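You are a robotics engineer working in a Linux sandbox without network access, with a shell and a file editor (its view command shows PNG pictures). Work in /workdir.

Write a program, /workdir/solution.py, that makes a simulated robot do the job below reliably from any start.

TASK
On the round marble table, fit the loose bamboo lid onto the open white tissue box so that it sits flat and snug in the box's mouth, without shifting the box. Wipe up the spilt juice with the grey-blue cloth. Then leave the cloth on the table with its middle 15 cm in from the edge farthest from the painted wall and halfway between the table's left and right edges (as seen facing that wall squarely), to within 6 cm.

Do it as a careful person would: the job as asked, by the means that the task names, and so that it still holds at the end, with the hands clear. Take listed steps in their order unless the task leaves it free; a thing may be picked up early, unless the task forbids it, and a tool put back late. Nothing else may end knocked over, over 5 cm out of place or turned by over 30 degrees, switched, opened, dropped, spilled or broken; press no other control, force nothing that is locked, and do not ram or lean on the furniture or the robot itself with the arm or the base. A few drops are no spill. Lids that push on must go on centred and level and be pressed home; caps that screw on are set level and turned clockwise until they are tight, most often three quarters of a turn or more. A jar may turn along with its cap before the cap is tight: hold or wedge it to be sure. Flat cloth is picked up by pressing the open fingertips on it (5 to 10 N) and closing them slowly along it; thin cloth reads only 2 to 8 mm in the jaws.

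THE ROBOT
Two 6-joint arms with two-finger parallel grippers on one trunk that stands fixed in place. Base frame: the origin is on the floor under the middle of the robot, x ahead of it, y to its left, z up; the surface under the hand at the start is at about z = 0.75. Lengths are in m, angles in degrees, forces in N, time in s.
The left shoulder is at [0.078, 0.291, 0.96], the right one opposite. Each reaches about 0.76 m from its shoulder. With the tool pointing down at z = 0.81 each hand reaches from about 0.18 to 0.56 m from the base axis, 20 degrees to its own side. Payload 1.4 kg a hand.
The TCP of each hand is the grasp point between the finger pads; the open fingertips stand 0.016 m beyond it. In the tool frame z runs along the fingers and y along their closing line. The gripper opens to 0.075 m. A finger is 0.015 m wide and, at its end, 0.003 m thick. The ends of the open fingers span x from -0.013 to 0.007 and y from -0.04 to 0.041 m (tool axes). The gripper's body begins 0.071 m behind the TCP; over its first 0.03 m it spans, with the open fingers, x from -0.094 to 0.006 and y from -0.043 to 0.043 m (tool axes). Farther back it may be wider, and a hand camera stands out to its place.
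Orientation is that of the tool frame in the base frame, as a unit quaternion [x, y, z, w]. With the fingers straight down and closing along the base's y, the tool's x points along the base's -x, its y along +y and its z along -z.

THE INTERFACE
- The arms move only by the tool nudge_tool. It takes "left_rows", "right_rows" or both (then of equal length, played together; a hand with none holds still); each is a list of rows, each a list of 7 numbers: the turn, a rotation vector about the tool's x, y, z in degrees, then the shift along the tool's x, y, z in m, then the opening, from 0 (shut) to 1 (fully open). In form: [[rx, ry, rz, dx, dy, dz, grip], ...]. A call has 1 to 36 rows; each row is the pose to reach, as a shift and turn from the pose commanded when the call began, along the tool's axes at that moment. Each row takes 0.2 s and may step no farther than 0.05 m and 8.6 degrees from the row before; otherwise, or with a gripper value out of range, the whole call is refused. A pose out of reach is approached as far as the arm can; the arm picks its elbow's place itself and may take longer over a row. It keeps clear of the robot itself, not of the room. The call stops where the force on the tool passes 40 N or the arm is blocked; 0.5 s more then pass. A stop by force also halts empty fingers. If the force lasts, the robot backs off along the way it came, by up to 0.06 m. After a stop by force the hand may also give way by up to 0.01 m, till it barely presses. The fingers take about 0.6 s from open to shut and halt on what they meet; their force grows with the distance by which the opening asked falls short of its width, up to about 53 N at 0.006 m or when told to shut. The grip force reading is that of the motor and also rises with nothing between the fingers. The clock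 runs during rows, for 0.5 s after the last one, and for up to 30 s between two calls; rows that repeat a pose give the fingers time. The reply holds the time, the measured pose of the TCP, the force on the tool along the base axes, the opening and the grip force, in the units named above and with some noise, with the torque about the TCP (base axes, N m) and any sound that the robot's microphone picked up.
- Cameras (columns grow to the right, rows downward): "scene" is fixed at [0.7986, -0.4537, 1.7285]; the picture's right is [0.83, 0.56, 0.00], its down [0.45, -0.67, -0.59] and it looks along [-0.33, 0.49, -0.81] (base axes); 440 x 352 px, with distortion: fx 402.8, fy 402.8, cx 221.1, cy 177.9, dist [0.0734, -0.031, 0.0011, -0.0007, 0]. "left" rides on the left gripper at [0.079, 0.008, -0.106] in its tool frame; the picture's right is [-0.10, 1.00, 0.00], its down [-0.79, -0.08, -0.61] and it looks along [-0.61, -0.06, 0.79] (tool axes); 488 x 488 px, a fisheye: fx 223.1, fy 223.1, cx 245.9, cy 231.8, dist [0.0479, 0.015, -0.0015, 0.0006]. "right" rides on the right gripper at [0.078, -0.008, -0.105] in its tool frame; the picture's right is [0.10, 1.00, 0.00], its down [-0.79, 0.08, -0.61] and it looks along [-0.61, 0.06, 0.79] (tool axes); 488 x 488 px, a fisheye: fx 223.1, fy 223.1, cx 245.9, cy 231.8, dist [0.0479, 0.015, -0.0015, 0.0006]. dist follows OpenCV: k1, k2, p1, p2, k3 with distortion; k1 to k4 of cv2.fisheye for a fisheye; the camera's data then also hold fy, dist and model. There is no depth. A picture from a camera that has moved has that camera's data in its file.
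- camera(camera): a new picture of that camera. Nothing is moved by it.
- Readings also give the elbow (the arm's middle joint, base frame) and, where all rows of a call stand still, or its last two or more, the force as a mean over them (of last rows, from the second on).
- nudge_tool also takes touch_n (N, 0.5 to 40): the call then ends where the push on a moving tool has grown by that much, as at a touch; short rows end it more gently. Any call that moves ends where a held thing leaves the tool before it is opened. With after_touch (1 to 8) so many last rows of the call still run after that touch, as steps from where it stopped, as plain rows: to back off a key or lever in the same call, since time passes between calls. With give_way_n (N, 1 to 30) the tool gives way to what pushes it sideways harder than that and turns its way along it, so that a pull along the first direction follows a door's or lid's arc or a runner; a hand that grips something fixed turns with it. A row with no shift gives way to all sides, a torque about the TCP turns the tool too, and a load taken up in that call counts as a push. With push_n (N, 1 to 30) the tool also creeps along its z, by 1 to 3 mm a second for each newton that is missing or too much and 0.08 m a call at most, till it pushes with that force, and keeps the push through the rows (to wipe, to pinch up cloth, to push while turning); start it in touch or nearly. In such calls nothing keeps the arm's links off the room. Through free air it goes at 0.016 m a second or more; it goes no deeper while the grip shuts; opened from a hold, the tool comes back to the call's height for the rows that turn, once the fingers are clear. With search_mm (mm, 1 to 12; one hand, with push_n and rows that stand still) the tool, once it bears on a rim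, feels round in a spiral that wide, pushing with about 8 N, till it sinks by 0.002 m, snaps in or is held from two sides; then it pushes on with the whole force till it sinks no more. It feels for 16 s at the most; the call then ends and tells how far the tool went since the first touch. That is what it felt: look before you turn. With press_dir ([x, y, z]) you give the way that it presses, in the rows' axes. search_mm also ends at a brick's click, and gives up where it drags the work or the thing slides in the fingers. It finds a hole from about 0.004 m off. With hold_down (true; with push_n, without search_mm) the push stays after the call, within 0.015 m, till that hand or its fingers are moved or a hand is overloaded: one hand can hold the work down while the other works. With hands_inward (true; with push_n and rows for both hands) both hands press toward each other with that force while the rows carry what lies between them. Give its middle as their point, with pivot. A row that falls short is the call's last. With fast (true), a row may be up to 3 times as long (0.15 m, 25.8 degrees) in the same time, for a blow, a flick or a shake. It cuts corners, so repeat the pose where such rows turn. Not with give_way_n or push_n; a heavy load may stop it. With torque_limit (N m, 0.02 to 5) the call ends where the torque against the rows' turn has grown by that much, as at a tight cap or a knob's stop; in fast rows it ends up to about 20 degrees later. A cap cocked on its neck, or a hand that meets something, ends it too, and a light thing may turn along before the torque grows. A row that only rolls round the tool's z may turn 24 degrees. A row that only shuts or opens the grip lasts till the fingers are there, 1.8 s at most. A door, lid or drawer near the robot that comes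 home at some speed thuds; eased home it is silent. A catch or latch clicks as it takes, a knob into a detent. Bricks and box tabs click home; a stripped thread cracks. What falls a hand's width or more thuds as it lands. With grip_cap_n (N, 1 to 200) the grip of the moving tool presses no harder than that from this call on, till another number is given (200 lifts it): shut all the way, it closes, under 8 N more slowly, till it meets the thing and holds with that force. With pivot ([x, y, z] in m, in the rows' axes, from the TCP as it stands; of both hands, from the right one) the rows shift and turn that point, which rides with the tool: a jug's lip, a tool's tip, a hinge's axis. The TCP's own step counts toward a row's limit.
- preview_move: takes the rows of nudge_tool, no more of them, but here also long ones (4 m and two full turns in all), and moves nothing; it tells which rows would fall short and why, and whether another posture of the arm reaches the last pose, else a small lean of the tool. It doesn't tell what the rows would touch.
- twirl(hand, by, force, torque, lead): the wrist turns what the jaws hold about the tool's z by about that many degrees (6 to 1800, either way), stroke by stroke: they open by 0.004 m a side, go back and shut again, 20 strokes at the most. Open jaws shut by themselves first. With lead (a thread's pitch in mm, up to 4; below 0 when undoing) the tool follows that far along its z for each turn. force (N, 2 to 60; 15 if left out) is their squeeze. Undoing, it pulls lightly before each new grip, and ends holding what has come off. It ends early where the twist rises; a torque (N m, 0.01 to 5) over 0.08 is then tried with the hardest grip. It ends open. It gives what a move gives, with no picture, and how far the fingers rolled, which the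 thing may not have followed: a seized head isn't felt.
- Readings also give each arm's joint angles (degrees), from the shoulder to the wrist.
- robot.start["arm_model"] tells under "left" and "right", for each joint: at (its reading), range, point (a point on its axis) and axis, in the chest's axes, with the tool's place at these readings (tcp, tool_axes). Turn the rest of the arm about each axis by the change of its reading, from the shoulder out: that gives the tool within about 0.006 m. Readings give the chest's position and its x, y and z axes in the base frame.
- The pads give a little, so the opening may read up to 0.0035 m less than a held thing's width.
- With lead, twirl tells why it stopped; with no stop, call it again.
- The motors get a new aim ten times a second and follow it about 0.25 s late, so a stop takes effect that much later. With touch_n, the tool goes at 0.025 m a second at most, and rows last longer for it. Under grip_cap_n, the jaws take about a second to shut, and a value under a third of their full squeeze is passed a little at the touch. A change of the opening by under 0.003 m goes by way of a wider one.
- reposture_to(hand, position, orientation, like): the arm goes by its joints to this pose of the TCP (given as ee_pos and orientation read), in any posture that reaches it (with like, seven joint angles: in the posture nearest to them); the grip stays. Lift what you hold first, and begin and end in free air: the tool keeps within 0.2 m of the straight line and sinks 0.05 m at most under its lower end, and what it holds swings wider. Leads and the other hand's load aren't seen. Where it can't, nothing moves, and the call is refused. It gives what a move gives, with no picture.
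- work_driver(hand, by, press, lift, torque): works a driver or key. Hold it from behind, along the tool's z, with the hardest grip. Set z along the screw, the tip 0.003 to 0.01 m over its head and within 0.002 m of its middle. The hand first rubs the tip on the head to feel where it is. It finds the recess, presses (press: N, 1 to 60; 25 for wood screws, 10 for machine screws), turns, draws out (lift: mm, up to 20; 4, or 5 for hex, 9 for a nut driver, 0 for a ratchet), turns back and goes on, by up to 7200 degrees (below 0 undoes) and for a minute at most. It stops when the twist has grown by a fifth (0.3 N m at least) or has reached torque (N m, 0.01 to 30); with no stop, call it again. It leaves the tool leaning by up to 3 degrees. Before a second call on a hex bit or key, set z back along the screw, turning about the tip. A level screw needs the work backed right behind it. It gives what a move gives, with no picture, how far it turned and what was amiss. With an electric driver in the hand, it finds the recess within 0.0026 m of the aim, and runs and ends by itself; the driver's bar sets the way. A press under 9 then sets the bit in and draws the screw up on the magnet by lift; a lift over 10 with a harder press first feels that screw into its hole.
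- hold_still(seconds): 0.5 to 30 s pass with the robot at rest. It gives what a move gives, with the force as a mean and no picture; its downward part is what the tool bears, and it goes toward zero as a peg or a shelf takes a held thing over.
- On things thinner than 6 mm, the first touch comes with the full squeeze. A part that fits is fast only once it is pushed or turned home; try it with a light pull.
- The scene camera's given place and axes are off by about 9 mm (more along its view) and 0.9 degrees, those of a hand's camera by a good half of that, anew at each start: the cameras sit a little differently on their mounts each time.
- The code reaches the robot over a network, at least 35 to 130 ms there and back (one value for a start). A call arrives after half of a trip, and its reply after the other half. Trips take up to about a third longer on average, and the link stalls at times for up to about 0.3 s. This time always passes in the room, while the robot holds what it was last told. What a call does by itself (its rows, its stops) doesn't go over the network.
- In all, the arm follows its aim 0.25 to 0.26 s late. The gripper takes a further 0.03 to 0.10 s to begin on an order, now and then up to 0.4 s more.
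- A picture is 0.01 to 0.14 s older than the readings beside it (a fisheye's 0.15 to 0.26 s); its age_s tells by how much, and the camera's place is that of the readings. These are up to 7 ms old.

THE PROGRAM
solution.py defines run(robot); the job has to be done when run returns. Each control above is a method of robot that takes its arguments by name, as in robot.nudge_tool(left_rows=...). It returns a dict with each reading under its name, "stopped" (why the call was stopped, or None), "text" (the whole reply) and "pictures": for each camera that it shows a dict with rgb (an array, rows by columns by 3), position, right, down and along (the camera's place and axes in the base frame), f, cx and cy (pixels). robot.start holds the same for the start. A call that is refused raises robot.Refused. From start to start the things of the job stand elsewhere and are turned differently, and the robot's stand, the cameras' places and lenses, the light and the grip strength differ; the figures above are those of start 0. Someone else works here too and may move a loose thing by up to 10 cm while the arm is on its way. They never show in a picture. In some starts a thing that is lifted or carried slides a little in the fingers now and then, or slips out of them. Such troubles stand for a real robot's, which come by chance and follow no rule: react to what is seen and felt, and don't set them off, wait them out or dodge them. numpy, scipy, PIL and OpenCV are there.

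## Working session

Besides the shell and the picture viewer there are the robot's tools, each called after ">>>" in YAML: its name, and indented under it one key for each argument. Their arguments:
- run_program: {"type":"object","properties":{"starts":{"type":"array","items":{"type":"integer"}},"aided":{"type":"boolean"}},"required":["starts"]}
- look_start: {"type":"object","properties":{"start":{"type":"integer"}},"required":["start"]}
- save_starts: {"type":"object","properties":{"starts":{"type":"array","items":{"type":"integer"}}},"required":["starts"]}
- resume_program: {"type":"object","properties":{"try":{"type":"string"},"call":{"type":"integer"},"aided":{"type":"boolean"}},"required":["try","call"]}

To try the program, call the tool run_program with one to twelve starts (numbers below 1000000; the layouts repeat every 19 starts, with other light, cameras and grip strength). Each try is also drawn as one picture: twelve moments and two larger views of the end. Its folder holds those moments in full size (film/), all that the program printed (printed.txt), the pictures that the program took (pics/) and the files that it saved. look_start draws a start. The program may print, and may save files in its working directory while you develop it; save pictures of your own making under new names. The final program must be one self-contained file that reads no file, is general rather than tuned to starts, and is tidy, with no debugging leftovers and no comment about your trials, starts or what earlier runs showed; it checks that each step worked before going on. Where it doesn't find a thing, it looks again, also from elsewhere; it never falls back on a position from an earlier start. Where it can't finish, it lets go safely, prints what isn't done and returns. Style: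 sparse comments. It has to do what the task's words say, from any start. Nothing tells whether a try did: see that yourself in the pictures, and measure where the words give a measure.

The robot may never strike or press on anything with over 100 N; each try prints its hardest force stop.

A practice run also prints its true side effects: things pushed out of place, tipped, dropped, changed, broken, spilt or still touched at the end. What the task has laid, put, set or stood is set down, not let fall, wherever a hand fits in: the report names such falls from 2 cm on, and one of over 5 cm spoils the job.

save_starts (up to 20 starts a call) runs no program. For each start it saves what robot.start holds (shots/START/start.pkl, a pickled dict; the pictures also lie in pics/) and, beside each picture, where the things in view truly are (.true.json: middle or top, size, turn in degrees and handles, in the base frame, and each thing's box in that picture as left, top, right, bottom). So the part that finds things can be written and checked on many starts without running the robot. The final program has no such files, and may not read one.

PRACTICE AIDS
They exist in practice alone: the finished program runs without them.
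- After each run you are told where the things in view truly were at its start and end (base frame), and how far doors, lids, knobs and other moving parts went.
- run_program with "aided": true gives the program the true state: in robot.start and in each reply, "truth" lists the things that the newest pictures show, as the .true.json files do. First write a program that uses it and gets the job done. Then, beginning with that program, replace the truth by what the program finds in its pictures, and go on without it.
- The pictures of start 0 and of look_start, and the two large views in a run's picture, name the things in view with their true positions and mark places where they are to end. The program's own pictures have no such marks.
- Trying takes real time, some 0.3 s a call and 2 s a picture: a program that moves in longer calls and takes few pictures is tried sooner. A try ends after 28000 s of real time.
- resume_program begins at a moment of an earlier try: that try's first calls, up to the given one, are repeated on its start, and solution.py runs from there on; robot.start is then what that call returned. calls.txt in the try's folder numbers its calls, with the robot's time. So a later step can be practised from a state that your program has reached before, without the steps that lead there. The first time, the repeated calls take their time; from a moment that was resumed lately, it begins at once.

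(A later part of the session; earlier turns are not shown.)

>>> run_program:
  starts: [3,4,5,7,8,9,10,12,13,17]
  aided: true

```text
start 3: the program ran to its end; ended at 204 s after 129 calls; force stops 0; side effects: none; picture: runs/021_start3/film.png
truly, at the start (base frame, m): bamboo lid middle [0.409, 0.209, 0.756], turned 35.0 degrees; mouth top [0.595, 0.043, 0.827], turned -45.0 degrees; microfibre cloth middle [0.303, -0.054, 0.757], its own corners [[0.385, -0.127, 0.772], [0.407, -0.122, 0.753], [0.406, -0.123, 0.757], [0.381, -0.126, 0.757]], 26% lying open; round marble table top [0.533, -0.033, 0.75], turned -45.0 degrees; tissue middle [0.592, 0.04, 0.818], its own corners [[0.497, 0.076, 0.818], [0.629, -0.055, 0.818], [0.629, -0.055, 0.819], [0.497, 0.076, 0.819]], 55% lying open; tissue stack middle [0.595, 0.043, 0.786], turned -45.0 degrees; tissue box middle [0.595, 0.043, 0.791], turned -45.0 degrees
truly, at the end (base frame, m): bamboo lid middle [0.596, 0.042, 0.834], turned -44.0 degrees; mouth top [0.595, 0.043, 0.827], turned -45.0 degrees; microfibre cloth middle [0.351, -0.185, 0.765], its own corners [[0.407, -0.162, 0.751], [0.421, -0.126, 0.751], [0.426, -0.144, 0.751], [0.406, -0.161, 0.753]], 18% lying open; round marble table top [0.533, -0.033, 0.75], turned -45.0 degrees
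Done: the lid is seated, the juice is gone and the cloth lies 2.8 cm from its place.

start 4: the program ran to its end; ended at 195 s after 127 calls; force stops 0; side effects: none; picture: runs/021_start4/film.png
truly, at the start (base frame, m): bamboo lid middle [0.353, 0.174, 0.756], turned -44.0 degrees; mouth top [0.595, 0.043, 0.827], turned -45.0 degrees; microfibre cloth middle [0.303, -0.054, 0.757], its own corners [[0.385, -0.127, 0.772], [0.407, -0.122, 0.753], [0.406, -0.123, 0.757], [0.381, -0.126, 0.757]], 26% lying open; round marble table top [0.533, -0.033, 0.75], turned -45.0 degrees; tissue middle [0.592, 0.04, 0.818], its own corners [[0.497, 0.076, 0.818], [0.629, -0.055, 0.818], [0.629, -0.055, 0.819], [0.497, 0.076, 0.819]], 55% lying open; tissue stack middle [0.595, 0.043, 0.786], turned -45.0 degrees; tissue box middle [0.595, 0.043, 0.791], turned -45.0 degrees
truly, at the end (base frame, m): bamboo lid middle [0.595, 0.044, 0.834], turned -45.0 degrees; mouth top [0.595, 0.044, 0.827], turned -46.0 degrees; microfibre cloth middle [0.366, -0.21, 0.767], its own corners [[0.398, -0.16, 0.751], [0.427, -0.139, 0.751], [0.421, -0.143, 0.751], [0.4, -0.161, 0.753]], 16% lying open; round marble table top [0.533, -0.033, 0.75], turned -45.0 degrees
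Done: the lid is seated, the juice is gone and the cloth lies 1.1 cm from its place.

start 5: the program ran to its end; ended at 249 s after 152 calls; force stops 0; side effects: none; picture: runs/021_start5/film.png
truly, at the start (base frame, m): bamboo lid middle [0.464, 0.3, 0.756], turned 44.0 degrees; mouth top [0.63, 0.078, 0.827], turned -45.0 degrees; microfibre cloth middle [0.338, -0.019, 0.757], its own corners [[0.42, -0.092, 0.772], [0.443, -0.087, 0.753], [0.441, -0.088, 0.757], [0.416, -0.091, 0.757]], 26% lying open; round marble table top [0.568, 0.003, 0.75], turned -45.0 degrees
truly, at the end (base frame, m): bamboo lid middle [0.628, 0.079, 0.834], turned -44.0 degrees; mouth top [0.63, 0.079, 0.827], turned -45.0 degrees; microfibre cloth middle [0.376, -0.142, 0.766], its own corners [[0.452, -0.11, 0.751], [0.427, -0.057, 0.753], [0.443, -0.078, 0.751], [0.427, -0.098, 0.752]], 17% lying open; round marble table top [0.568, 0.003, 0.75], turned -45.0 degrees
Done: the lid is seated, the juice is gone and the cloth lies 2.9 cm from its place.

start 7: the program ran to its end; ended at 220 s after 145 calls; force stops 0; side effects: none; picture: runs/021_start7/film.png
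truly, at the start (base frame, m): bamboo lid middle [0.479, 0.31, 0.756], turned 42.0 degrees; mouth top [0.595, 0.113, 0.827], turned -45.0 degrees; microfibre cloth middle [0.303, 0.016, 0.757], its own corners [[0.385, -0.057, 0.772], [0.407, -0.052, 0.753], [0.406, -0.053, 0.757], [0.381, -0.056, 0.757]], 26% lying open; round marble table top [0.533, 0.038, 0.75], turned -45.0 degrees; tissue middle [0.592, 0.111, 0.818], its own corners [[0.497, 0.146, 0.818], [0.629, 0.016, 0.818], [0.629, 0.016, 0.819], [0.497, 0.146, 0.819]], 55% lying open
truly, at the end (base frame, m): bamboo lid middle [0.595, 0.113, 0.834], turned -45.0 degrees; mouth top [0.594, 0.113, 0.827], turned -45.0 degrees; microfibre cloth middle [0.36, -0.112, 0.764], its own corners [[0.407, -0.07, 0.751], [0.421, -0.045, 0.751], [0.42, -0.053, 0.751], [0.398, -0.07, 0.753]], 17% lying open; round marble table top [0.533, 0.038, 0.75], turned -45.0 degrees
Done: the lid is seated, the juice is gone and the cloth lies 2.8 cm from its place.

start 8: the program ran to its end; ended at 221 s after 139 calls; force stops 0; side effects: none; picture: runs/021_start8/film.png
truly, at the start (base frame, m): bamboo lid middle [0.435, 0.236, 0.756], turned -49.0 degrees; mouth top [0.63, 0.078, 0.827], turned -45.0 degrees; microfibre cloth middle [0.338, -0.019, 0.757], its own corners [[0.42, -0.092, 0.772], [0.443, -0.087, 0.753], [0.441, -0.088, 0.757], [0.416, -0.091, 0.757]], 26% lying open; round marble table top [0.568, 0.003, 0.75], turned -45.0 degrees; tissue middle [0.628, 0.076, 0.818], its own corners [[0.532, 0.111, 0.818], [0.665, -0.019, 0.818], [0.665, -0.019, 0.819], [0.532, 0.111, 0.819]], 55% lying open
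truly, at the end (base frame, m): bamboo lid middle [0.631, 0.079, 0.834], turned -45.0 degrees; mouth top [0.63, 0.078, 0.827], turned -45.0 degrees; microfibre cloth middle [0.391, -0.155, 0.765], its own corners [[0.436, -0.123, 0.751], [0.464, -0.095, 0.752], [0.459, -0.1, 0.751], [0.436, -0.115, 0.752]], 18% lying open; round marble table top [0.568, 0.003, 0.75], turned -45.0 degrees
Done: the lid is seated, the juice is gone and the cloth lies 1.8 cm from its place.

start 9: the program ran to its end; ended at 207 s after 133 calls; force stops 0; side effects: none; picture: runs/021_start9/film.png
truly, at the start (base frame, m): bamboo lid middle [0.436, 0.321, 0.756], turned 122.0 degrees; mouth top [0.63, 0.148, 0.827], turned -45.0 degrees; microfibre cloth middle [0.338, 0.052, 0.757], its own corners [[0.42, -0.021, 0.772], [0.443, -0.016, 0.753], [0.441, -0.018, 0.757], [0.416, -0.021, 0.757]], 26% lying open; round marble table top [0.568, 0.073, 0.75], turned -45.0 degrees
truly, at the end (base frame, m): bamboo lid middle [0.63, 0.148, 0.834], turned 136.0 degrees; mouth top [0.631, 0.148, 0.827], turned -45.0 degrees; microfibre cloth middle [0.412, -0.116, 0.766], its own corners [[0.469, -0.084, 0.751], [0.486, -0.063, 0.752], [0.486, -0.071, 0.751], [0.463, -0.084, 0.753]], 17% lying open; round marble table top [0.568, 0.073, 0.75], turned -45.0 degrees
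Done: the lid is seated, the juice is gone and the cloth lies 1.2 cm from its place.

start 10: the program ran to its end; ended at 230 s after 141 calls; force stops 0; side effects: tissue box was pushed out of place; picture: runs/021_start10/film.png
truly, at the start (base frame, m): bamboo lid middle [0.39, 0.285, 0.756], turned -31.0 degrees; mouth top [0.595, 0.113, 0.827], turned -45.0 degrees; microfibre cloth middle [0.303, 0.016, 0.757], its own corners [[0.385, -0.056, 0.772], [0.407, -0.051, 0.753], [0.406, -0.053, 0.757], [0.381, -0.056, 0.757]], 26% lying open; round marble table top [0.533, 0.038, 0.75], turned -45.0 degrees; tissue middle [0.592, 0.111, 0.818], its own corners [[0.497, 0.147, 0.818], [0.629, 0.016, 0.818], [0.629, 0.016, 0.819], [0.497, 0.147, 0.819]], 55% lying open; tissue stack middle [0.595, 0.113, 0.786], turned -45.0 degrees; tissue box middle [0.595, 0.113, 0.791], turned -45.0 degrees
truly, at the end (base frame, m): bamboo lid middle [0.631, 0.072, 0.834], turned -47.0 degrees; mouth top [0.63, 0.073, 0.827], turned -47.0 degrees; microfibre cloth middle [0.351, -0.149, 0.767], its own corners [[0.402, -0.108, 0.751], [0.422, -0.104, 0.751], [0.419, -0.107, 0.752], [0.394, -0.11, 0.757]], 17% lying open; round marble table top [0.533, 0.038, 0.75], turned -45.0 degrees
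Done: the lid is seated, the juice is gone and the cloth lies 0.9 cm from its place.

start 12: the program ran to its end; ended at 217 s after 140 calls; force stops 0; side effects: none; picture: runs/021_start12/film.png
truly, at the start (base frame, m): bamboo lid middle [0.45, 0.26, 0.756], turned 133.0 degrees; mouth top [0.63, 0.078, 0.827], turned -45.0 degrees; microfibre cloth middle [0.338, -0.019, 0.757], its own corners [[0.42, -0.092, 0.772], [0.443, -0.087, 0.753], [0.441, -0.088, 0.757], [0.416, -0.091, 0.757]], 26% lying open; round marble table top [0.568, 0.003, 0.75], turned -45.0 degrees; tissue middle [0.628, 0.076, 0.818], its own corners [[0.532, 0.111, 0.818], [0.665, -0.019, 0.818], [0.665, -0.019, 0.819], [0.532, 0.111, 0.819]], 55% lying open; tissue stack middle [0.63, 0.078, 0.786], turned -45.0 degrees; tissue box middle [0.63, 0.078, 0.791], turned -45.0 degrees
truly, at the end (base frame, m): bamboo lid middle [0.63, 0.079, 0.834], turned 136.0 degrees; mouth top [0.63, 0.078, 0.827], turned -45.0 degrees; microfibre cloth middle [0.391, -0.176, 0.771], its own corners [[0.455, -0.129, 0.751], [0.441, -0.13, 0.752], [0.44, -0.136, 0.753], [0.432, -0.153, 0.765]], 14% lying open; round marble table top [0.568, 0.003, 0.75], turned -45.0 degrees
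Done: the lid is seated, the juice is gone and the cloth lies 0.4 cm from its place.

start 13: the program ran to its end; ended at 57 s after 37 calls; force stops 0; side effects: none; picture: runs/021_start13/film.png
truly, at the start (base frame, m): bamboo lid middle [0.372, 0.269, 0.756], turned 148.0 degrees; mouth top [0.595, 0.113, 0.827], turned -45.0 degrees; microfibre cloth middle [0.303, 0.016, 0.757], its own corners [[0.385, -0.056, 0.772], [0.407, -0.051, 0.753], [0.406, -0.053, 0.757], [0.381, -0.056, 0.757]], 26% lying open; round marble table top [0.533, 0.038, 0.75], turned -45.0 degrees; tissue middle [0.592, 0.111, 0.818], its own corners [[0.497, 0.147, 0.818], [0.629, 0.016, 0.818], [0.629, 0.016, 0.819], [0.497, 0.147, 0.819]], 55% lying open; tissue stack middle [0.595, 0.113, 0.786], turned -45.0 degrees; tissue box middle [0.595, 0.113, 0.791], turned -45.0 degrees
truly, at the end (base frame, m): bamboo lid middle [0.369, 0.267, 0.756], turned 149.0 degrees; mouth top [0.595, 0.113, 0.827], turned -45.0 degrees; microfibre cloth middle [0.303, 0.016, 0.757], its own corners [[0.385, -0.056, 0.772], [0.407, -0.051, 0.753], [0.406, -0.053, 0.757], [0.381, -0.056, 0.757]], 26% lying open; round marble table top [0.533, 0.038, 0.75], turned -45.0 degrees
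Stopped, as of a test. Not done: fit the lid; wipe up the juice; leave the cloth at its place.

start 17: the program ran to its end; ended at 116 s after 88 calls; force stops 0; side effects: none; picture: runs/021_start17/film.png
truly, at the start (base frame, m): bamboo lid middle [0.4, 0.277, 0.756], turned 33.0 degrees; mouth top [0.595, 0.113, 0.827], turned -45.0 degrees; microfibre cloth middle [0.303, 0.016, 0.757], its own corners [[0.385, -0.056, 0.772], [0.407, -0.051, 0.753], [0.406, -0.053, 0.757], [0.381, -0.056, 0.757]], 26% lying open; round marble table top [0.533, 0.038, 0.75], turned -45.0 degrees; tissue middle [0.592, 0.111, 0.818], its own corners [[0.497, 0.147, 0.818], [0.629, 0.016, 0.818], [0.629, 0.016, 0.819], [0.497, 0.147, 0.819]], 55% lying open; tissue stack middle [0.595, 0.113, 0.786], turned -45.0 degrees; tissue box middle [0.595, 0.113, 0.791], turned -45.0 degrees
truly, at the end (base frame, m): bamboo lid middle [0.595, 0.113, 0.834], turned -45.0 degrees; mouth top [0.595, 0.113, 0.827], turned -45.0 degrees; microfibre cloth middle [0.38, -0.19, 0.769], its own corners [[0.444, -0.169, 0.751], [0.459, -0.153, 0.751], [0.457, -0.155, 0.752], [0.433, -0.16, 0.753]], 15% lying open; round marble table top [0.533, 0.038, 0.75], turned -45.0 degrees
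Stopped, as of a test. Not done: wipe up the juice; leave the cloth at its place.
```

```bash
cd /workdir; python tmp/summ.py 021 2>&1 | grep -v "^     "; for s in 3 4 5 7 8 9; do echo == $s; grep -A400 "FAULT drop" runs/021_start$s/log.txt | sed '/SURVEY/,$d' | grep -E "look|spot|pick|straddle|seat|SEATED|stopped|box_stayed" | cut -c1-150 | head -24; done
```

```text
3 picks 2 / 2 strNone 0 setup 2 REL 9 seatF 2 felt 1 / 1 take 1 juice ['[]', '[]'] stops 0 oor 0
4 picks 2 / 2 strNone 0 setup 2 REL 9 seatF 2 felt 1 / 1 take 1 juice ['[]', '[]'] stops 2 oor 0
5 picks 2 / 2 strNone 0 setup 2 REL 15 seatF 3 felt 1 / 1 take 1 juice ['[]', '[]'] stops 0 oor 0
7 picks 2 / 2 strNone 0 setup 2 REL 12 seatF 1 felt 1 / 1 take 1 juice ['[]', '[]'] stops 2 oor 0
8 picks 2 / 2 strNone 1 setup 2 REL 7 seatF 1 felt 1 / 1 take 1 juice ['[]', '[]'] stops 0 oor 0
9 picks 2 / 2 strNone 0 setup 2 REL 9 seatF 1 felt 1 / 1 take 1 juice ['[]', '[]'] stops 0 oor 0
10 picks 1 / 1 strNone 0 setup 4 REL 9 seatF 1 felt 1 / 1 take 2 juice ['[]', '[]'] stops 2 oor 0
12 picks 1 / 1 strNone 1 setup 2 REL 8 seatF 1 felt 1 / 1 take 2 juice ['[]', '[]'] stops 2 oor 0
13 picks 1 / 1 strNone 0 setup 2 REL 1 seatF 0 felt 0 / 0 take 0 juice [] stops 0 oor 0
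17 picks 1 / 1 strNone 0 setup 2 REL 9 seatF 1 felt 1 / 1 take 1 juice [] stops 2 oor 0
== 3
    seat False
#46 look right bambo [0.588, 0.046, 0.838] y-34.0 t0 [0.832, 0.845] tissu [0.595, 0.043, 0.791] y-45.0 t0 [0.75, 0.832]
    SEATED False [13.4 13.1 13.6 13.2] [-7.2 -2.1 13.3] yaw 9.90 tilt [-0.07  0.14]
#47 look scene bambo [0.588, 0.046, 0.838] y-34.0 t0 [0.832, 0.845] tissu [0.595, 0.043, 0.791] y-45.0 t0 [0.75, 0.832]
#48 look right bambo [0.588, 0.046, 0.838] y-34.0 t0 [0.832, 0.845] tissu [0.595, 0.043, 0.791] y-45.0 t0 [0.75, 0.832]
    spot [590.4  47.1 845.3] yaw -32.19 tilt [0.03 0.14]
#50 look left bambo [0.588, 0.046, 0.838] y-34.0 t0 [0.832, 0.845] tissu [0.595, 0.043, 0.791] y-45.0 t0 [0.75, 0.832]
#52 look left bambo [0.588, 0.046, 0.838] y-34.0 t0 [0.832, 0.845] tissu [0.595, 0.043, 0.791] y-45.0 t0 [0.75, 0.832]
#54 look left bambo [0.588, 0.046, 0.838] y-34.0 t0 [0.832, 0.845] tissu [0.595, 0.043, 0.791] y-45.0 t0 [0.75, 0.832]
#56 look left bambo [0.588, 0.046, 0.838] y-34.0 t0 [0.832, 0.845] tissu [0.595, 0.043, 0.791] y-45.0 t0 [0.75, 0.832]
#58 look left bambo [0.588, 0.046, 0.838] y-34.0 t0 [0.832, 0.845] tissu [0.595, 0.043, 0.791] y-45.0 t0 [0.75, 0.832]
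    straddle [596.3  53.8 827.2] yaw -33.39 tilt [ 4.3  -1.13]
#60 look left bambo [0.59, 0.048, 0.838] y-35.0 t0 [0.832, 0.845] tissu [0.595, 0.043, 0.791] y-45.0 t0 [0.75, 0.832]
#62 look left bambo [0.584, 0.051, 0.889] y-35.0 t3 [0.877, 0.901] tissu [0.595, 0.043, 0.791] y-45.0 t0 [0.75, 0.832]
    pick [-24.5  42.5  26.6] yaw 179.76 tilt [-28.76  -0.47]
#64 look right bambo [0.578, 0.046, 0.883] y-43.0 t1 [0.874, 0.892] tissu [0.595, 0.043, 0.791] y-45.0 t0 [0.75, 0.832]
    box_stayed True
#67 look right bambo [0.599, 0.036, 0.877] y-45.0 t3 [0.864, 0.891] tissu [0.595, 0.043, 0.791] y-45.0 t0 [0.75, 0.832]
#70 look right bambo [0.596, 0.043, 0.858] y-45.0 t0 [0.85, 0.865] tissu [0.595, 0.043, 0.791] y-45.0 t0 [0.75, 0.832]
#73 look right bambo [0.595, 0.042, 0.846] y-44.0 t0 [0.839, 0.854] tissu [0.595, 0.043, 0.791] y-45.0 t0 [0.75, 0.832]
#76 look right bambo [0.596, 0.042, 0.834] y-44.0 t0 [0.828, 0.841] tissu [0.595, 0.043, 0.791] y-45.0 t0 [0.75, 0.832]
    SEATED True [9.4 9.3 9.1 9. ] [1.2 0.9 9.2] yaw 0.35 tilt [0.07 0.05]
    seat True
#80 look right bambo [0.596, 0.042, 0.834] y-44.0 t0 [0.828, 0.841] tissu [0.595, 0.043, 0.791] y-45.0 t0 [0.75, 0.832]
== 4
    seat False
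#31 look right bambo [0.592, 0.033, 0.837] y-47.0 t5 [0.822, 0.852] tissu [0.595, 0.043, 0.791] y-45.0 t0 [0.75, 0.832]
    SEATED False [11.8  1.6 17.1  7. ] [ 4.5 -6.   9.4] yaw -2.40 tilt [-1.17  4.65]
#32 look scene bambo [0.592, 0.033, 0.837] y-47.0 t5 [0.822, 0.852] tissu [0.595, 0.043, 0.791] y-45.0 t0 [0.75, 0.832]
#33 look right bambo [0.592, 0.033, 0.837] y-47.0 t5 [0.822, 0.852] tissu [0.595, 0.043, 0.791] y-45.0 t0 [0.75, 0.832]
    spot [587.3  23.1 841.4] yaw -46.15 tilt [2.37 4.17]
#35 look left bambo [0.592, 0.033, 0.837] y-47.0 t5 [0.822, 0.852] tissu [0.595, 0.043, 0.791] y-45.0 t0 [0.75, 0.832]
#37 look left bambo [0.592, 0.033, 0.837] y-47.0 t5 [0.822, 0.852] tissu [0.595, 0.043, 0.791] y-45.0 t0 [0.75, 0.832]
#39 look left bambo [0.592, 0.033, 0.837] y-47.0 t5 [0.822, 0.852] tissu [0.595, 0.043, 0.791] y-45.0 t0 [0.75, 0.832]
#41 look left bambo [0.592, 0.033, 0.837] y-47.0 t5 [0.822, 0.852] tissu [0.595, 0.043, 0.791] y-45.0 t0 [0.75, 0.832]
#43 look left bambo [0.592, 0.033, 0.837] y-47.0 t5 [0.822, 0.852] tissu [0.595, 0.043, 0.791] y-45.0 t0 [0.75, 0.832]
    straddle [592.9  43.4 831.4] yaw -42.47 tilt [6.64 6.89]
#45 look left bambo [0.594, 0.034, 0.837] y-47.0 t5 [0.822, 0.852] tissu [0.595, 0.044, 0.791] y-45.0 t0 [0.75, 0.832]
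#47 look left bambo [0.588, 0.038, 0.885] y-47.0 t6 [0.871, 0.9] tissu [0.595, 0.044, 0.791] y-45.0 t0 [0.75, 0.832]
    pick [-28.4  43.7  24.3] yaw 179.16 tilt [-28.17  -0.55]
#49 look right bambo [0.581, 0.025, 0.887] y-48.0 t3 [0.874, 0.9] tissu [0.595, 0.044, 0.791] y-45.0 t0 [0.75, 0.832]
    box_stayed True
#52 look right bambo [0.589, 0.041, 0.879] y-36.0 t2 [0.867, 0.891] tissu [0.595, 0.044, 0.791] y-45.0 t0 [0.75, 0.832]
#55 look right bambo [0.594, 0.042, 0.856] y-35.0 t1 [0.848, 0.865] tissu [0.595, 0.044, 0.791] y-45.0 t0 [0.75, 0.832]
#58 look right bambo [0.595, 0.042, 0.838] y-35.0 t0 [0.832, 0.845] tissu [0.595, 0.044, 0.791] y-45.0 t0 [0.75, 0.832]
    SEATED False [11.5 12.3 10.3 11. ] [ 0.2  2.  11.3] yaw 9.89 tilt [ 0.36 -0.27]
#63 look right bambo [0.594, 0.042, 0.844] y-44.0 t2 [0.833, 0.854] tissu [0.595, 0.044, 0.791] y-45.0 t0 [0.75, 0.832]
#66 look right bambo [0.593, 0.043, 0.848] y-45.0 t0 [0.842, 0.855] tissu [0.595, 0.044, 0.791] y-45.0 t0 [0.75, 0.832]
#69 look right bambo [0.596, 0.042, 0.846] y-45.0 t0 [0.839, 0.853] tissu [0.595, 0.044, 0.791] y-45.0 t0 [0.75, 0.832]
== 5
    seat False
#34 look right bambo [0.586, 0.157, 0.838] y-21.0 t0 [0.832, 0.845] tissu [0.63, 0.078, 0.791] y-45.0 t0 [0.75, 0.832]
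    SEATED False [11.9 12.5 11.9 12.4] [-87.1  27.1  12.2] yaw 23.45 tilt [ 0.11 -0.22]
#35 look scene bambo [0.586, 0.157, 0.838] y-21.0 t0 [0.832, 0.845] tissu [0.63, 0.078, 0.791] y-45.0 t0 [0.75, 0.832]
#36 look right bambo [0.586, 0.157, 0.838] y-21.0 t0 [0.832, 0.845] tissu [0.63, 0.078, 0.791] y-45.0 t0 [0.75, 0.832]
    spot [583.  165.2 844.2] yaw -20.72 tilt [-0.12 -0.22]
#38 look left bambo [0.586, 0.157, 0.838] y-21.0 t0 [0.832, 0.845] tissu [0.63, 0.078, 0.791] y-45.0 t0 [0.75, 0.832]
#40 look left bambo [0.586, 0.157, 0.838] y-21.0 t0 [0.832, 0.845] tissu [0.63, 0.078, 0.791] y-45.0 t0 [0.75, 0.832]
#42 look left bambo [0.586, 0.157, 0.838] y-21.0 t0 [0.832, 0.845] tissu [0.63, 0.078, 0.791] y-45.0 t0 [0.75, 0.832]
#44 look left bambo [0.586, 0.157, 0.838] y-21.0 t0 [0.832, 0.845] tissu [0.63, 0.078, 0.791] y-45.0 t0 [0.75, 0.832]
#46 look left bambo [0.586, 0.157, 0.838] y-21.0 t0 [0.832, 0.845] tissu [0.63, 0.078, 0.791] y-45.0 t0 [0.75, 0.832]
    straddle [579.4 156.7 853.2] yaw -21.39 tilt [-2.21  0.56]
#48 look left bambo [0.586, 0.157, 0.838] y-21.0 t0 [0.832, 0.845] tissu [0.63, 0.078, 0.791] y-45.0 t0 [0.75, 0.832]
#50 look left bambo [0.576, 0.161, 0.875] y-21.0 t4 [0.861, 0.888] tissu [0.63, 0.078, 0.791] y-45.0 t0 [0.75, 0.832]
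    pick [-28.6  41.5  17.8] yaw -179.94 tilt [-28.62  -0.08]
#52 look right bambo [0.626, 0.088, 0.88] y-43.0 t4 [0.865, 0.895] tissu [0.63, 0.078, 0.791] y-45.0 t0 [0.75, 0.832]
    box_stayed True
#55 look right bambo [0.629, 0.073, 0.863] y-35.0 t1 [0.855, 0.871] tissu [0.63, 0.078, 0.791] y-45.0 t0 [0.75, 0.832]
#58 look right bambo [0.628, 0.076, 0.845] y-35.0 t1 [0.837, 0.853] tissu [0.63, 0.078, 0.791] y-45.0 t0 [0.75, 0.832]
#61 look right bambo [0.631, 0.075, 0.838] y-35.0 t0 [0.832, 0.845] tissu [0.63, 0.078, 0.791] y-45.0 t0 [0.75, 0.832]
    SEATED False [11.7 12.2 12.1 12.7] [ 2.   0.7 12.2] yaw 9.66 tilt [-0.08 -0.25]
#66 look right bambo [0.627, 0.078, 0.845] y-44.0 t1 [0.837, 0.853] tissu [0.63, 0.078, 0.791] y-45.0 t0 [0.75, 0.832]
#69 look right bambo [0.629, 0.077, 0.847] y-45.0 t0 [0.84, 0.854] tissu [0.63, 0.078, 0.791] y-45.0 t0 [0.75, 0.832]
#72 look right bambo [0.629, 0.079, 0.843] y-44.0 t0 [0.836, 0.85] tissu [0.63, 0.078, 0.791] y-45.0 t0 [0.75, 0.832]
== 7
    seat False
#31 look right bambo [0.478, 0.247, 0.805] y-41.0 t27 [0.746, 0.864] tissu [0.595, 0.113, 0.791] y-44.0 t0 [0.75, 0.832]
#32 look scene bambo [0.478, 0.247, 0.805] y-41.0 t27 [0.746, 0.864] tissu [0.595, 0.113, 0.791] y-44.0 t0 [0.75, 0.832]
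#33 look right bambo [0.478, 0.247, 0.805] y-41.0 t27 [0.746, 0.864] tissu [0.595, 0.113, 0.791] y-44.0 t0 [0.75, 0.832]
    spot None
#35 look scene bambo [0.478, 0.247, 0.805] y-41.0 t27 [0.746, 0.864] tissu [0.595, 0.113, 0.791] y-44.0 t0 [0.75, 0.832]
#36 look right bambo [0.478, 0.247, 0.805] y-41.0 t27 [0.746, 0.864] tissu [0.595, 0.113, 0.791] y-44.0 t0 [0.75, 0.832]
    spot None
#38 look left bambo [0.478, 0.247, 0.805] y-41.0 t27 [0.746, 0.864] tissu [0.595, 0.113, 0.791] y-44.0 t0 [0.75, 0.832]
#39 look right bambo [0.478, 0.247, 0.805] y-41.0 t27 [0.746, 0.864] tissu [0.595, 0.113, 0.791] y-44.0 t0 [0.75, 0.832]
    spot [470.8 243.9 763. ] yaw -37.37 tilt [0. 0.]
#41 look left bambo [0.478, 0.247, 0.805] y-41.0 t27 [0.746, 0.864] tissu [0.595, 0.113, 0.791] y-44.0 t0 [0.75, 0.832]
#43 look left bambo [0.478, 0.247, 0.805] y-41.0 t27 [0.746, 0.864] tissu [0.595, 0.113, 0.791] y-44.0 t0 [0.75, 0.832]
#45 look left bambo [0.478, 0.247, 0.805] y-41.0 t27 [0.746, 0.864] tissu [0.595, 0.113, 0.791] y-44.0 t0 [0.75, 0.832]
#47 look left bambo [0.478, 0.247, 0.805] y-41.0 t27 [0.746, 0.864] tissu [0.595, 0.113, 0.791] y-44.0 t0 [0.75, 0.832]
#49 look left bambo [0.478, 0.247, 0.805] y-41.0 t27 [0.746, 0.864] tissu [0.595, 0.113, 0.791] y-44.0 t0 [0.75, 0.832]
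#51 look left bambo [0.478, 0.247, 0.805] y-41.0 t27 [0.746, 0.864] tissu [0.595, 0.113, 0.791] y-44.0 t0 [0.75, 0.832]
    straddle [480.3 250.2 805. ] yaw -38.74 tilt [-16.82  21.12]
#53 look left bambo [0.478, 0.247, 0.805] y-42.0 t27 [0.746, 0.864] tissu [0.595, 0.113, 0.791] y-45.0 t0 [0.75, 0.832]
#55 look left bambo [0.469, 0.247, 0.905] y-40.0 t26 [0.847, 0.963] tissu [0.595, 0.113, 0.791] y-45.0 t0 [0.75, 0.832]
    pick [-31.3  42.6  24.9] yaw -179.61 tilt [-28.38  -0.53]
#57 look right bambo [0.595, 0.113, 0.896] y-49.0 t3 [0.885, 0.908] tissu [0.595, 0.113, 0.791] y-45.0 t0 [0.75, 0.832]
    box_stayed True
#60 look right bambo [0.595, 0.11, 0.861] y-35.0 t1 [0.853, 0.869] tissu [0.595, 0.113, 0.791] y-45.0 t0 [0.75, 0.832]
== 8
    seat False
#41 look right bambo [0.467, 0.179, 0.804] y-73.0 t25 [0.744, 0.864] tissu [0.63, 0.078, 0.791] y-45.0 t0 [0.75, 0.832]
#42 look scene bambo [0.467, 0.179, 0.804] y-73.0 t25 [0.744, 0.864] tissu [0.63, 0.078, 0.791] y-45.0 t0 [0.75, 0.832]
#43 look right bambo [0.467, 0.179, 0.804] y-73.0 t25 [0.744, 0.864] tissu [0.63, 0.078, 0.791] y-45.0 t0 [0.75, 0.832]
    spot None
#45 look scene bambo [0.467, 0.179, 0.804] y-73.0 t25 [0.744, 0.864] tissu [0.63, 0.078, 0.791] y-45.0 t0 [0.75, 0.832]
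#46 look right bambo [0.467, 0.179, 0.804] y-73.0 t25 [0.744, 0.864] tissu [0.63, 0.078, 0.791] y-45.0 t0 [0.75, 0.832]
    spot [461.2 136.3 825.5] yaw -71.84 tilt [-17.95  15.67]
#48 look left bambo [0.467, 0.179, 0.804] y-73.0 t25 [0.744, 0.864] tissu [0.63, 0.078, 0.791] y-45.0 t0 [0.75, 0.832]
#50 look left bambo [0.467, 0.179, 0.804] y-73.0 t25 [0.744, 0.864] tissu [0.63, 0.078, 0.791] y-45.0 t0 [0.75, 0.832]
#52 look left bambo [0.467, 0.179, 0.804] y-73.0 t25 [0.744, 0.864] tissu [0.63, 0.078, 0.791] y-45.0 t0 [0.75, 0.832]
#54 look left bambo [0.467, 0.179, 0.804] y-73.0 t25 [0.744, 0.864] tissu [0.63, 0.078, 0.791] y-45.0 t0 [0.75, 0.832]
#56 look left bambo [0.467, 0.179, 0.804] y-73.0 t25 [0.744, 0.864] tissu [0.63, 0.078, 0.791] y-45.0 t0 [0.75, 0.832]
#58 look left bambo [0.467, 0.179, 0.804] y-73.0 t25 [0.744, 0.864] tissu [0.63, 0.078, 0.791] y-45.0 t0 [0.75, 0.832]
    straddle [460.6 185.4 798. ] yaw -69.38 tilt [-14.24  16.43]
#60 look left bambo [0.464, 0.178, 0.804] y-72.0 t25 [0.744, 0.864] tissu [0.63, 0.078, 0.791] y-45.0 t0 [0.75, 0.832]
#62 look left bambo [0.452, 0.181, 0.914] y-71.0 t22 [0.86, 0.967] tissu [0.63, 0.078, 0.791] y-45.0 t0 [0.75, 0.832]
    pick [-26.9  35.9  22.7] yaw 179.51 tilt [-29.11   0.35]
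#64 look right bambo [0.628, 0.074, 0.897] y-45.0 t1 [0.888, 0.906] tissu [0.63, 0.078, 0.791] y-45.0 t0 [0.75, 0.832]
    box_stayed True
#67 look right bambo [0.625, 0.073, 0.853] y-35.0 t1 [0.845, 0.861] tissu [0.63, 0.078, 0.791] y-45.0 t0 [0.75, 0.832]
#70 look right bambo [0.626, 0.073, 0.838] y-35.0 t0 [0.832, 0.845] tissu [0.63, 0.078, 0.791] y-45.0 t0 [0.75, 0.832]
    SEATED False [10.8 12.4  9.3 10.9] [ 0.3 -2.9 10.9] yaw 9.77 tilt [ 0.5  -0.65]
#75 look right bambo [0.628, 0.079, 0.84] y-44.0 t2 [0.83, 0.85] tissu [0.63, 0.078, 0.791] y-45.0 t0 [0.75, 0.832]
== 9
    seat False
#30 look right bambo [0.499, 0.271, 0.804] y134.0 t27 [0.747, 0.861] tissu [0.631, 0.148, 0.791] y-45.0 t0 [0.75, 0.832]
#31 look scene bambo [0.499, 0.271, 0.804] y134.0 t27 [0.747, 0.861] tissu [0.631, 0.148, 0.791] y-45.0 t0 [0.75, 0.832]
#32 look right bambo [0.499, 0.271, 0.804] y134.0 t27 [0.747, 0.861] tissu [0.631, 0.148, 0.791] y-45.0 t0 [0.75, 0.832]
    spot [486.7 272.1 763. ] yaw -46.07 tilt [0. 0.]
#34 look left bambo [0.499, 0.271, 0.804] y134.0 t27 [0.747, 0.861] tissu [0.631, 0.148, 0.791] y-45.0 t0 [0.75, 0.832]
#36 look left bambo [0.499, 0.271, 0.804] y134.0 t27 [0.747, 0.861] tissu [0.631, 0.148, 0.791] y-45.0 t0 [0.75, 0.832]
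#38 look left bambo [0.499, 0.271, 0.804] y134.0 t27 [0.747, 0.861] tissu [0.631, 0.148, 0.791] y-45.0 t0 [0.75, 0.832]
#40 look left bambo [0.499, 0.271, 0.804] y134.0 t27 [0.747, 0.861] tissu [0.631, 0.148, 0.791] y-45.0 t0 [0.75, 0.832]
#42 look left bambo [0.499, 0.271, 0.804] y134.0 t27 [0.747, 0.861] tissu [0.631, 0.148, 0.791] y-45.0 t0 [0.75, 0.832]
#44 look left bambo [0.499, 0.271, 0.804] y134.0 t27 [0.747, 0.861] tissu [0.631, 0.148, 0.791] y-45.0 t0 [0.75, 0.832]
    straddle [493.8 276.7 812.5] yaw -47.57 tilt [-19.31  18.49]
#46 look left bambo [0.5, 0.271, 0.804] y134.0 t27 [0.747, 0.861] tissu [0.631, 0.148, 0.791] y-45.0 t0 [0.75, 0.832]
#48 look left bambo [0.49, 0.271, 0.902] y136.0 t25 [0.846, 0.958] tissu [0.631, 0.148, 0.791] y-45.0 t0 [0.75, 0.832]
    pick [-30.4  40.1  20.6] yaw -179.82 tilt [-28.77  -0.03]
#50 look right bambo [0.621, 0.154, 0.883] y139.0 t3 [0.871, 0.895] tissu [0.631, 0.148, 0.791] y-45.0 t0 [0.75, 0.832]
    box_stayed True
#53 look right bambo [0.628, 0.144, 0.86] y146.0 t1 [0.852, 0.869] tissu [0.631, 0.148, 0.791] y-45.0 t0 [0.75, 0.832]
#56 look right bambo [0.629, 0.146, 0.846] y145.0 t1 [0.838, 0.853] tissu [0.631, 0.148, 0.791] y-45.0 t0 [0.75, 0.832]
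#59 look right bambo [0.63, 0.145, 0.838] y145.0 t0 [0.832, 0.845] tissu [0.631, 0.148, 0.791] y-45.0 t0 [0.75, 0.832]
    SEATED False [11.8 12.5 11.  11.7] [ 2.2  0.  11.8] yaw 9.67 tilt [ 0.26 -0.28]
#64 look right bambo [0.627, 0.151, 0.843] y136.0 t2 [0.833, 0.853] tissu [0.631, 0.148, 0.791] y-45.0 t0 [0.75, 0.832]
#67 look right bambo [0.63, 0.151, 0.844] y136.0 t1 [0.836, 0.852] tissu [0.631, 0.148, 0.791] y-45.0 t0 [0.75, 0.832]
#70 look right bambo [0.631, 0.145, 0.848] y135.0 t0 [0.841, 0.855] tissu [0.631, 0.148, 0.791] y-45.0 t0 [0.75, 0.832]
```

```bash
cd /workdir; ls shots | sort -n | tr '\n' ' '
```

```text
0 1 2 3 4 5 6 7 8 9 10 11 12 13 14 15 16 17 18 
```

>>> save_starts:
  starts: [300,301,302,303,304,305,306,307,308,309,310,311,312,313,314,315,316,317,318,319]

```text
shots/300: start.pkl, pics/000_scene.true.json, pics/000_right.true.json, pics/000_left.true.json
shots/301: start.pkl, pics/000_scene.true.json, pics/000_right.true.json, pics/000_left.true.json
shots/302: start.pkl, pics/000_scene.true.json, pics/000_right.true.json, pics/000_left.true.json
shots/303: start.pkl, pics/000_scene.true.json, pics/000_right.true.json, pics/000_left.true.json
shots/304: start.pkl, pics/000_scene.true.json, pics/000_right.true.json, pics/000_left.true.json
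shots/305: start.pkl, pics/000_scene.true.json, pics/000_right.true.json, pics/000_left.true.json
shots/306: start.pkl, pics/000_scene.true.json, pics/000_right.true.json, pics/000_left.true.json
shots/307: start.pkl, pics/000_scene.true.json, pics/000_right.true.json, pics/000_left.true.json
shots/308: start.pkl, pics/000_scene.true.json, pics/000_right.true.json, pics/000_left.true.json
shots/309: start.pkl, pics/000_scene.true.json, pics/000_right.true.json, pics/000_left.true.json
shots/310: start.pkl, pics/000_scene.true.json, pics/000_right.true.json, pics/000_left.true.json
shots/311: start.pkl, pics/000_scene.true.json, pics/000_right.true.json, pics/000_left.true.json
shots/312: start.pkl, pics/000_scene.true.json, pics/000_right.true.json, pics/000_left.true.json
shots/313: start.pkl, pics/000_scene.true.json, pics/000_right.true.json, pics/000_left.true.json
shots/314: start.pkl, pics/000_scene.true.json, pics/000_right.true.json, pics/000_left.true.json
shots/315: start.pkl, pics/000_scene.true.json, pics/000_right.true.json, pics/000_left.true.json
shots/316: start.pkl, pics/000_scene.true.json, pics/000_right.true.json, pics/000_left.true.json
shots/317: start.pkl, pics/000_scene.true.json, pics/000_right.true.json, pics/000_left.true.json
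shots/318: start.pkl, pics/000_scene.true.json, pics/000_right.true.json, pics/000_left.true.json
shots/319: start.pkl, pics/000_scene.true.json, pics/000_right.true.json, pics/000_left.true.json
```

>>> save_starts:
  starts: [320,321,322,323,324,325,326,327,328,329,330,331,332,333,334,335,336,337,338,339]

```text
shots/320: start.pkl, pics/000_scene.true.json, pics/000_right.true.json, pics/000_left.true.json
shots/321: start.pkl, pics/000_scene.true.json, pics/000_right.true.json, pics/000_left.true.json
shots/322: start.pkl, pics/000_scene.true.json, pics/000_right.true.json, pics/000_left.true.json
shots/323: start.pkl, pics/000_scene.true.json, pics/000_right.true.json, pics/000_left.true.json
shots/324: start.pkl, pics/000_scene.true.json, pics/000_right.true.json, pics/000_left.true.json
shots/325: start.pkl, pics/000_scene.true.json, pics/000_right.true.json, pics/000_left.true.json
shots/326: start.pkl, pics/000_scene.true.json, pics/000_right.true.json, pics/000_left.true.json
shots/327: start.pkl, pics/000_scene.true.json, pics/000_right.true.json, pics/000_left.true.json
shots/328: start.pkl, pics/000_scene.true.json, pics/000_right.true.json, pics/000_left.true.json
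shots/329: start.pkl, pics/000_scene.true.json, pics/000_right.true.json, pics/000_left.true.json
shots/330: start.pkl, pics/000_scene.true.json, pics/000_right.true.json, pics/000_left.true.json
shots/331: start.pkl, pics/000_scene.true.json, pics/000_right.true.json, pics/000_left.true.json
shots/332: start.pkl, pics/000_scene.true.json, pics/000_right.true.json, pics/000_left.true.json
shots/333: start.pkl, pics/000_scene.true.json, pics/000_right.true.json, pics/000_left.true.json
shots/334: start.pkl, pics/000_scene.true.json, pics/000_right.true.json, pics/000_left.true.json
shots/335: start.pkl, pics/000_scene.true.json, pics/000_right.true.json, pics/000_left.true.json
shots/336: start.pkl, pics/000_scene.true.json, pics/000_right.true.json, pics/000_left.true.json
shots/337: start.pkl, pics/000_scene.true.json, pics/000_right.true.json, pics/000_left.true.json
shots/338: start.pkl, pics/000_scene.true.json, pics/000_right.true.json, pics/000_left.true.json
shots/339: start.pkl, pics/000_scene.true.json, pics/000_right.true.json, pics/000_left.true.json
```

>>> save_starts:
  starts: [340,341,342,343,344,345,346,347,348,349,350,351,352,353,354,355,356,357,358,359]

```text
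shots/340: start.pkl, pics/000_scene.true.json, pics/000_right.true.json, pics/000_left.true.json
shots/341: start.pkl, pics/000_scene.true.json, pics/000_right.true.json, pics/000_left.true.json
shots/342: start.pkl, pics/000_scene.true.json, pics/000_right.true.json, pics/000_left.true.json
shots/343: start.pkl, pics/000_scene.true.json, pics/000_right.true.json, pics/000_left.true.json
shots/344: start.pkl, pics/000_scene.true.json, pics/000_right.true.json, pics/000_left.true.json
shots/345: start.pkl, pics/000_scene.true.json, pics/000_right.true.json, pics/000_left.true.json
shots/346: start.pkl, pics/000_scene.true.json, pics/000_right.true.json, pics/000_left.true.json
shots/347: start.pkl, pics/000_scene.true.json, pics/000_right.true.json, pics/000_left.true.json
shots/348: start.pkl, pics/000_scene.true.json, pics/000_right.true.json, pics/000_left.true.json
shots/349: start.pkl, pics/000_scene.true.json, pics/000_right.true.json, pics/000_left.true.json
shots/350: start.pkl, pics/000_scene.true.json, pics/000_right.true.json, pics/000_left.true.json
shots/351: start.pkl, pics/000_scene.true.json, pics/000_right.true.json, pics/000_left.true.json
shots/352: start.pkl, pics/000_scene.true.json, pics/000_right.true.json, pics/000_left.true.json
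shots/353: start.pkl, pics/000_scene.true.json, pics/000_right.true.json, pics/000_left.true.json
shots/354: start.pkl, pics/000_scene.true.json, pics/000_right.true.json, pics/000_left.true.json
shots/355: start.pkl, pics/000_scene.true.json, pics/000_right.true.json, pics/000_left.true.json
shots/356: start.pkl, pics/000_scene.true.json, pics/000_right.true.json, pics/000_left.true.json
shots/357: start.pkl, pics/000_scene.true.json, pics/000_right.true.json, pics/000_left.true.json
shots/358: start.pkl, pics/000_scene.true.json, pics/000_right.true.json, pics/000_left.true.json
shots/359: start.pkl, pics/000_scene.true.json, pics/000_right.true.json, pics/000_left.true.json
```

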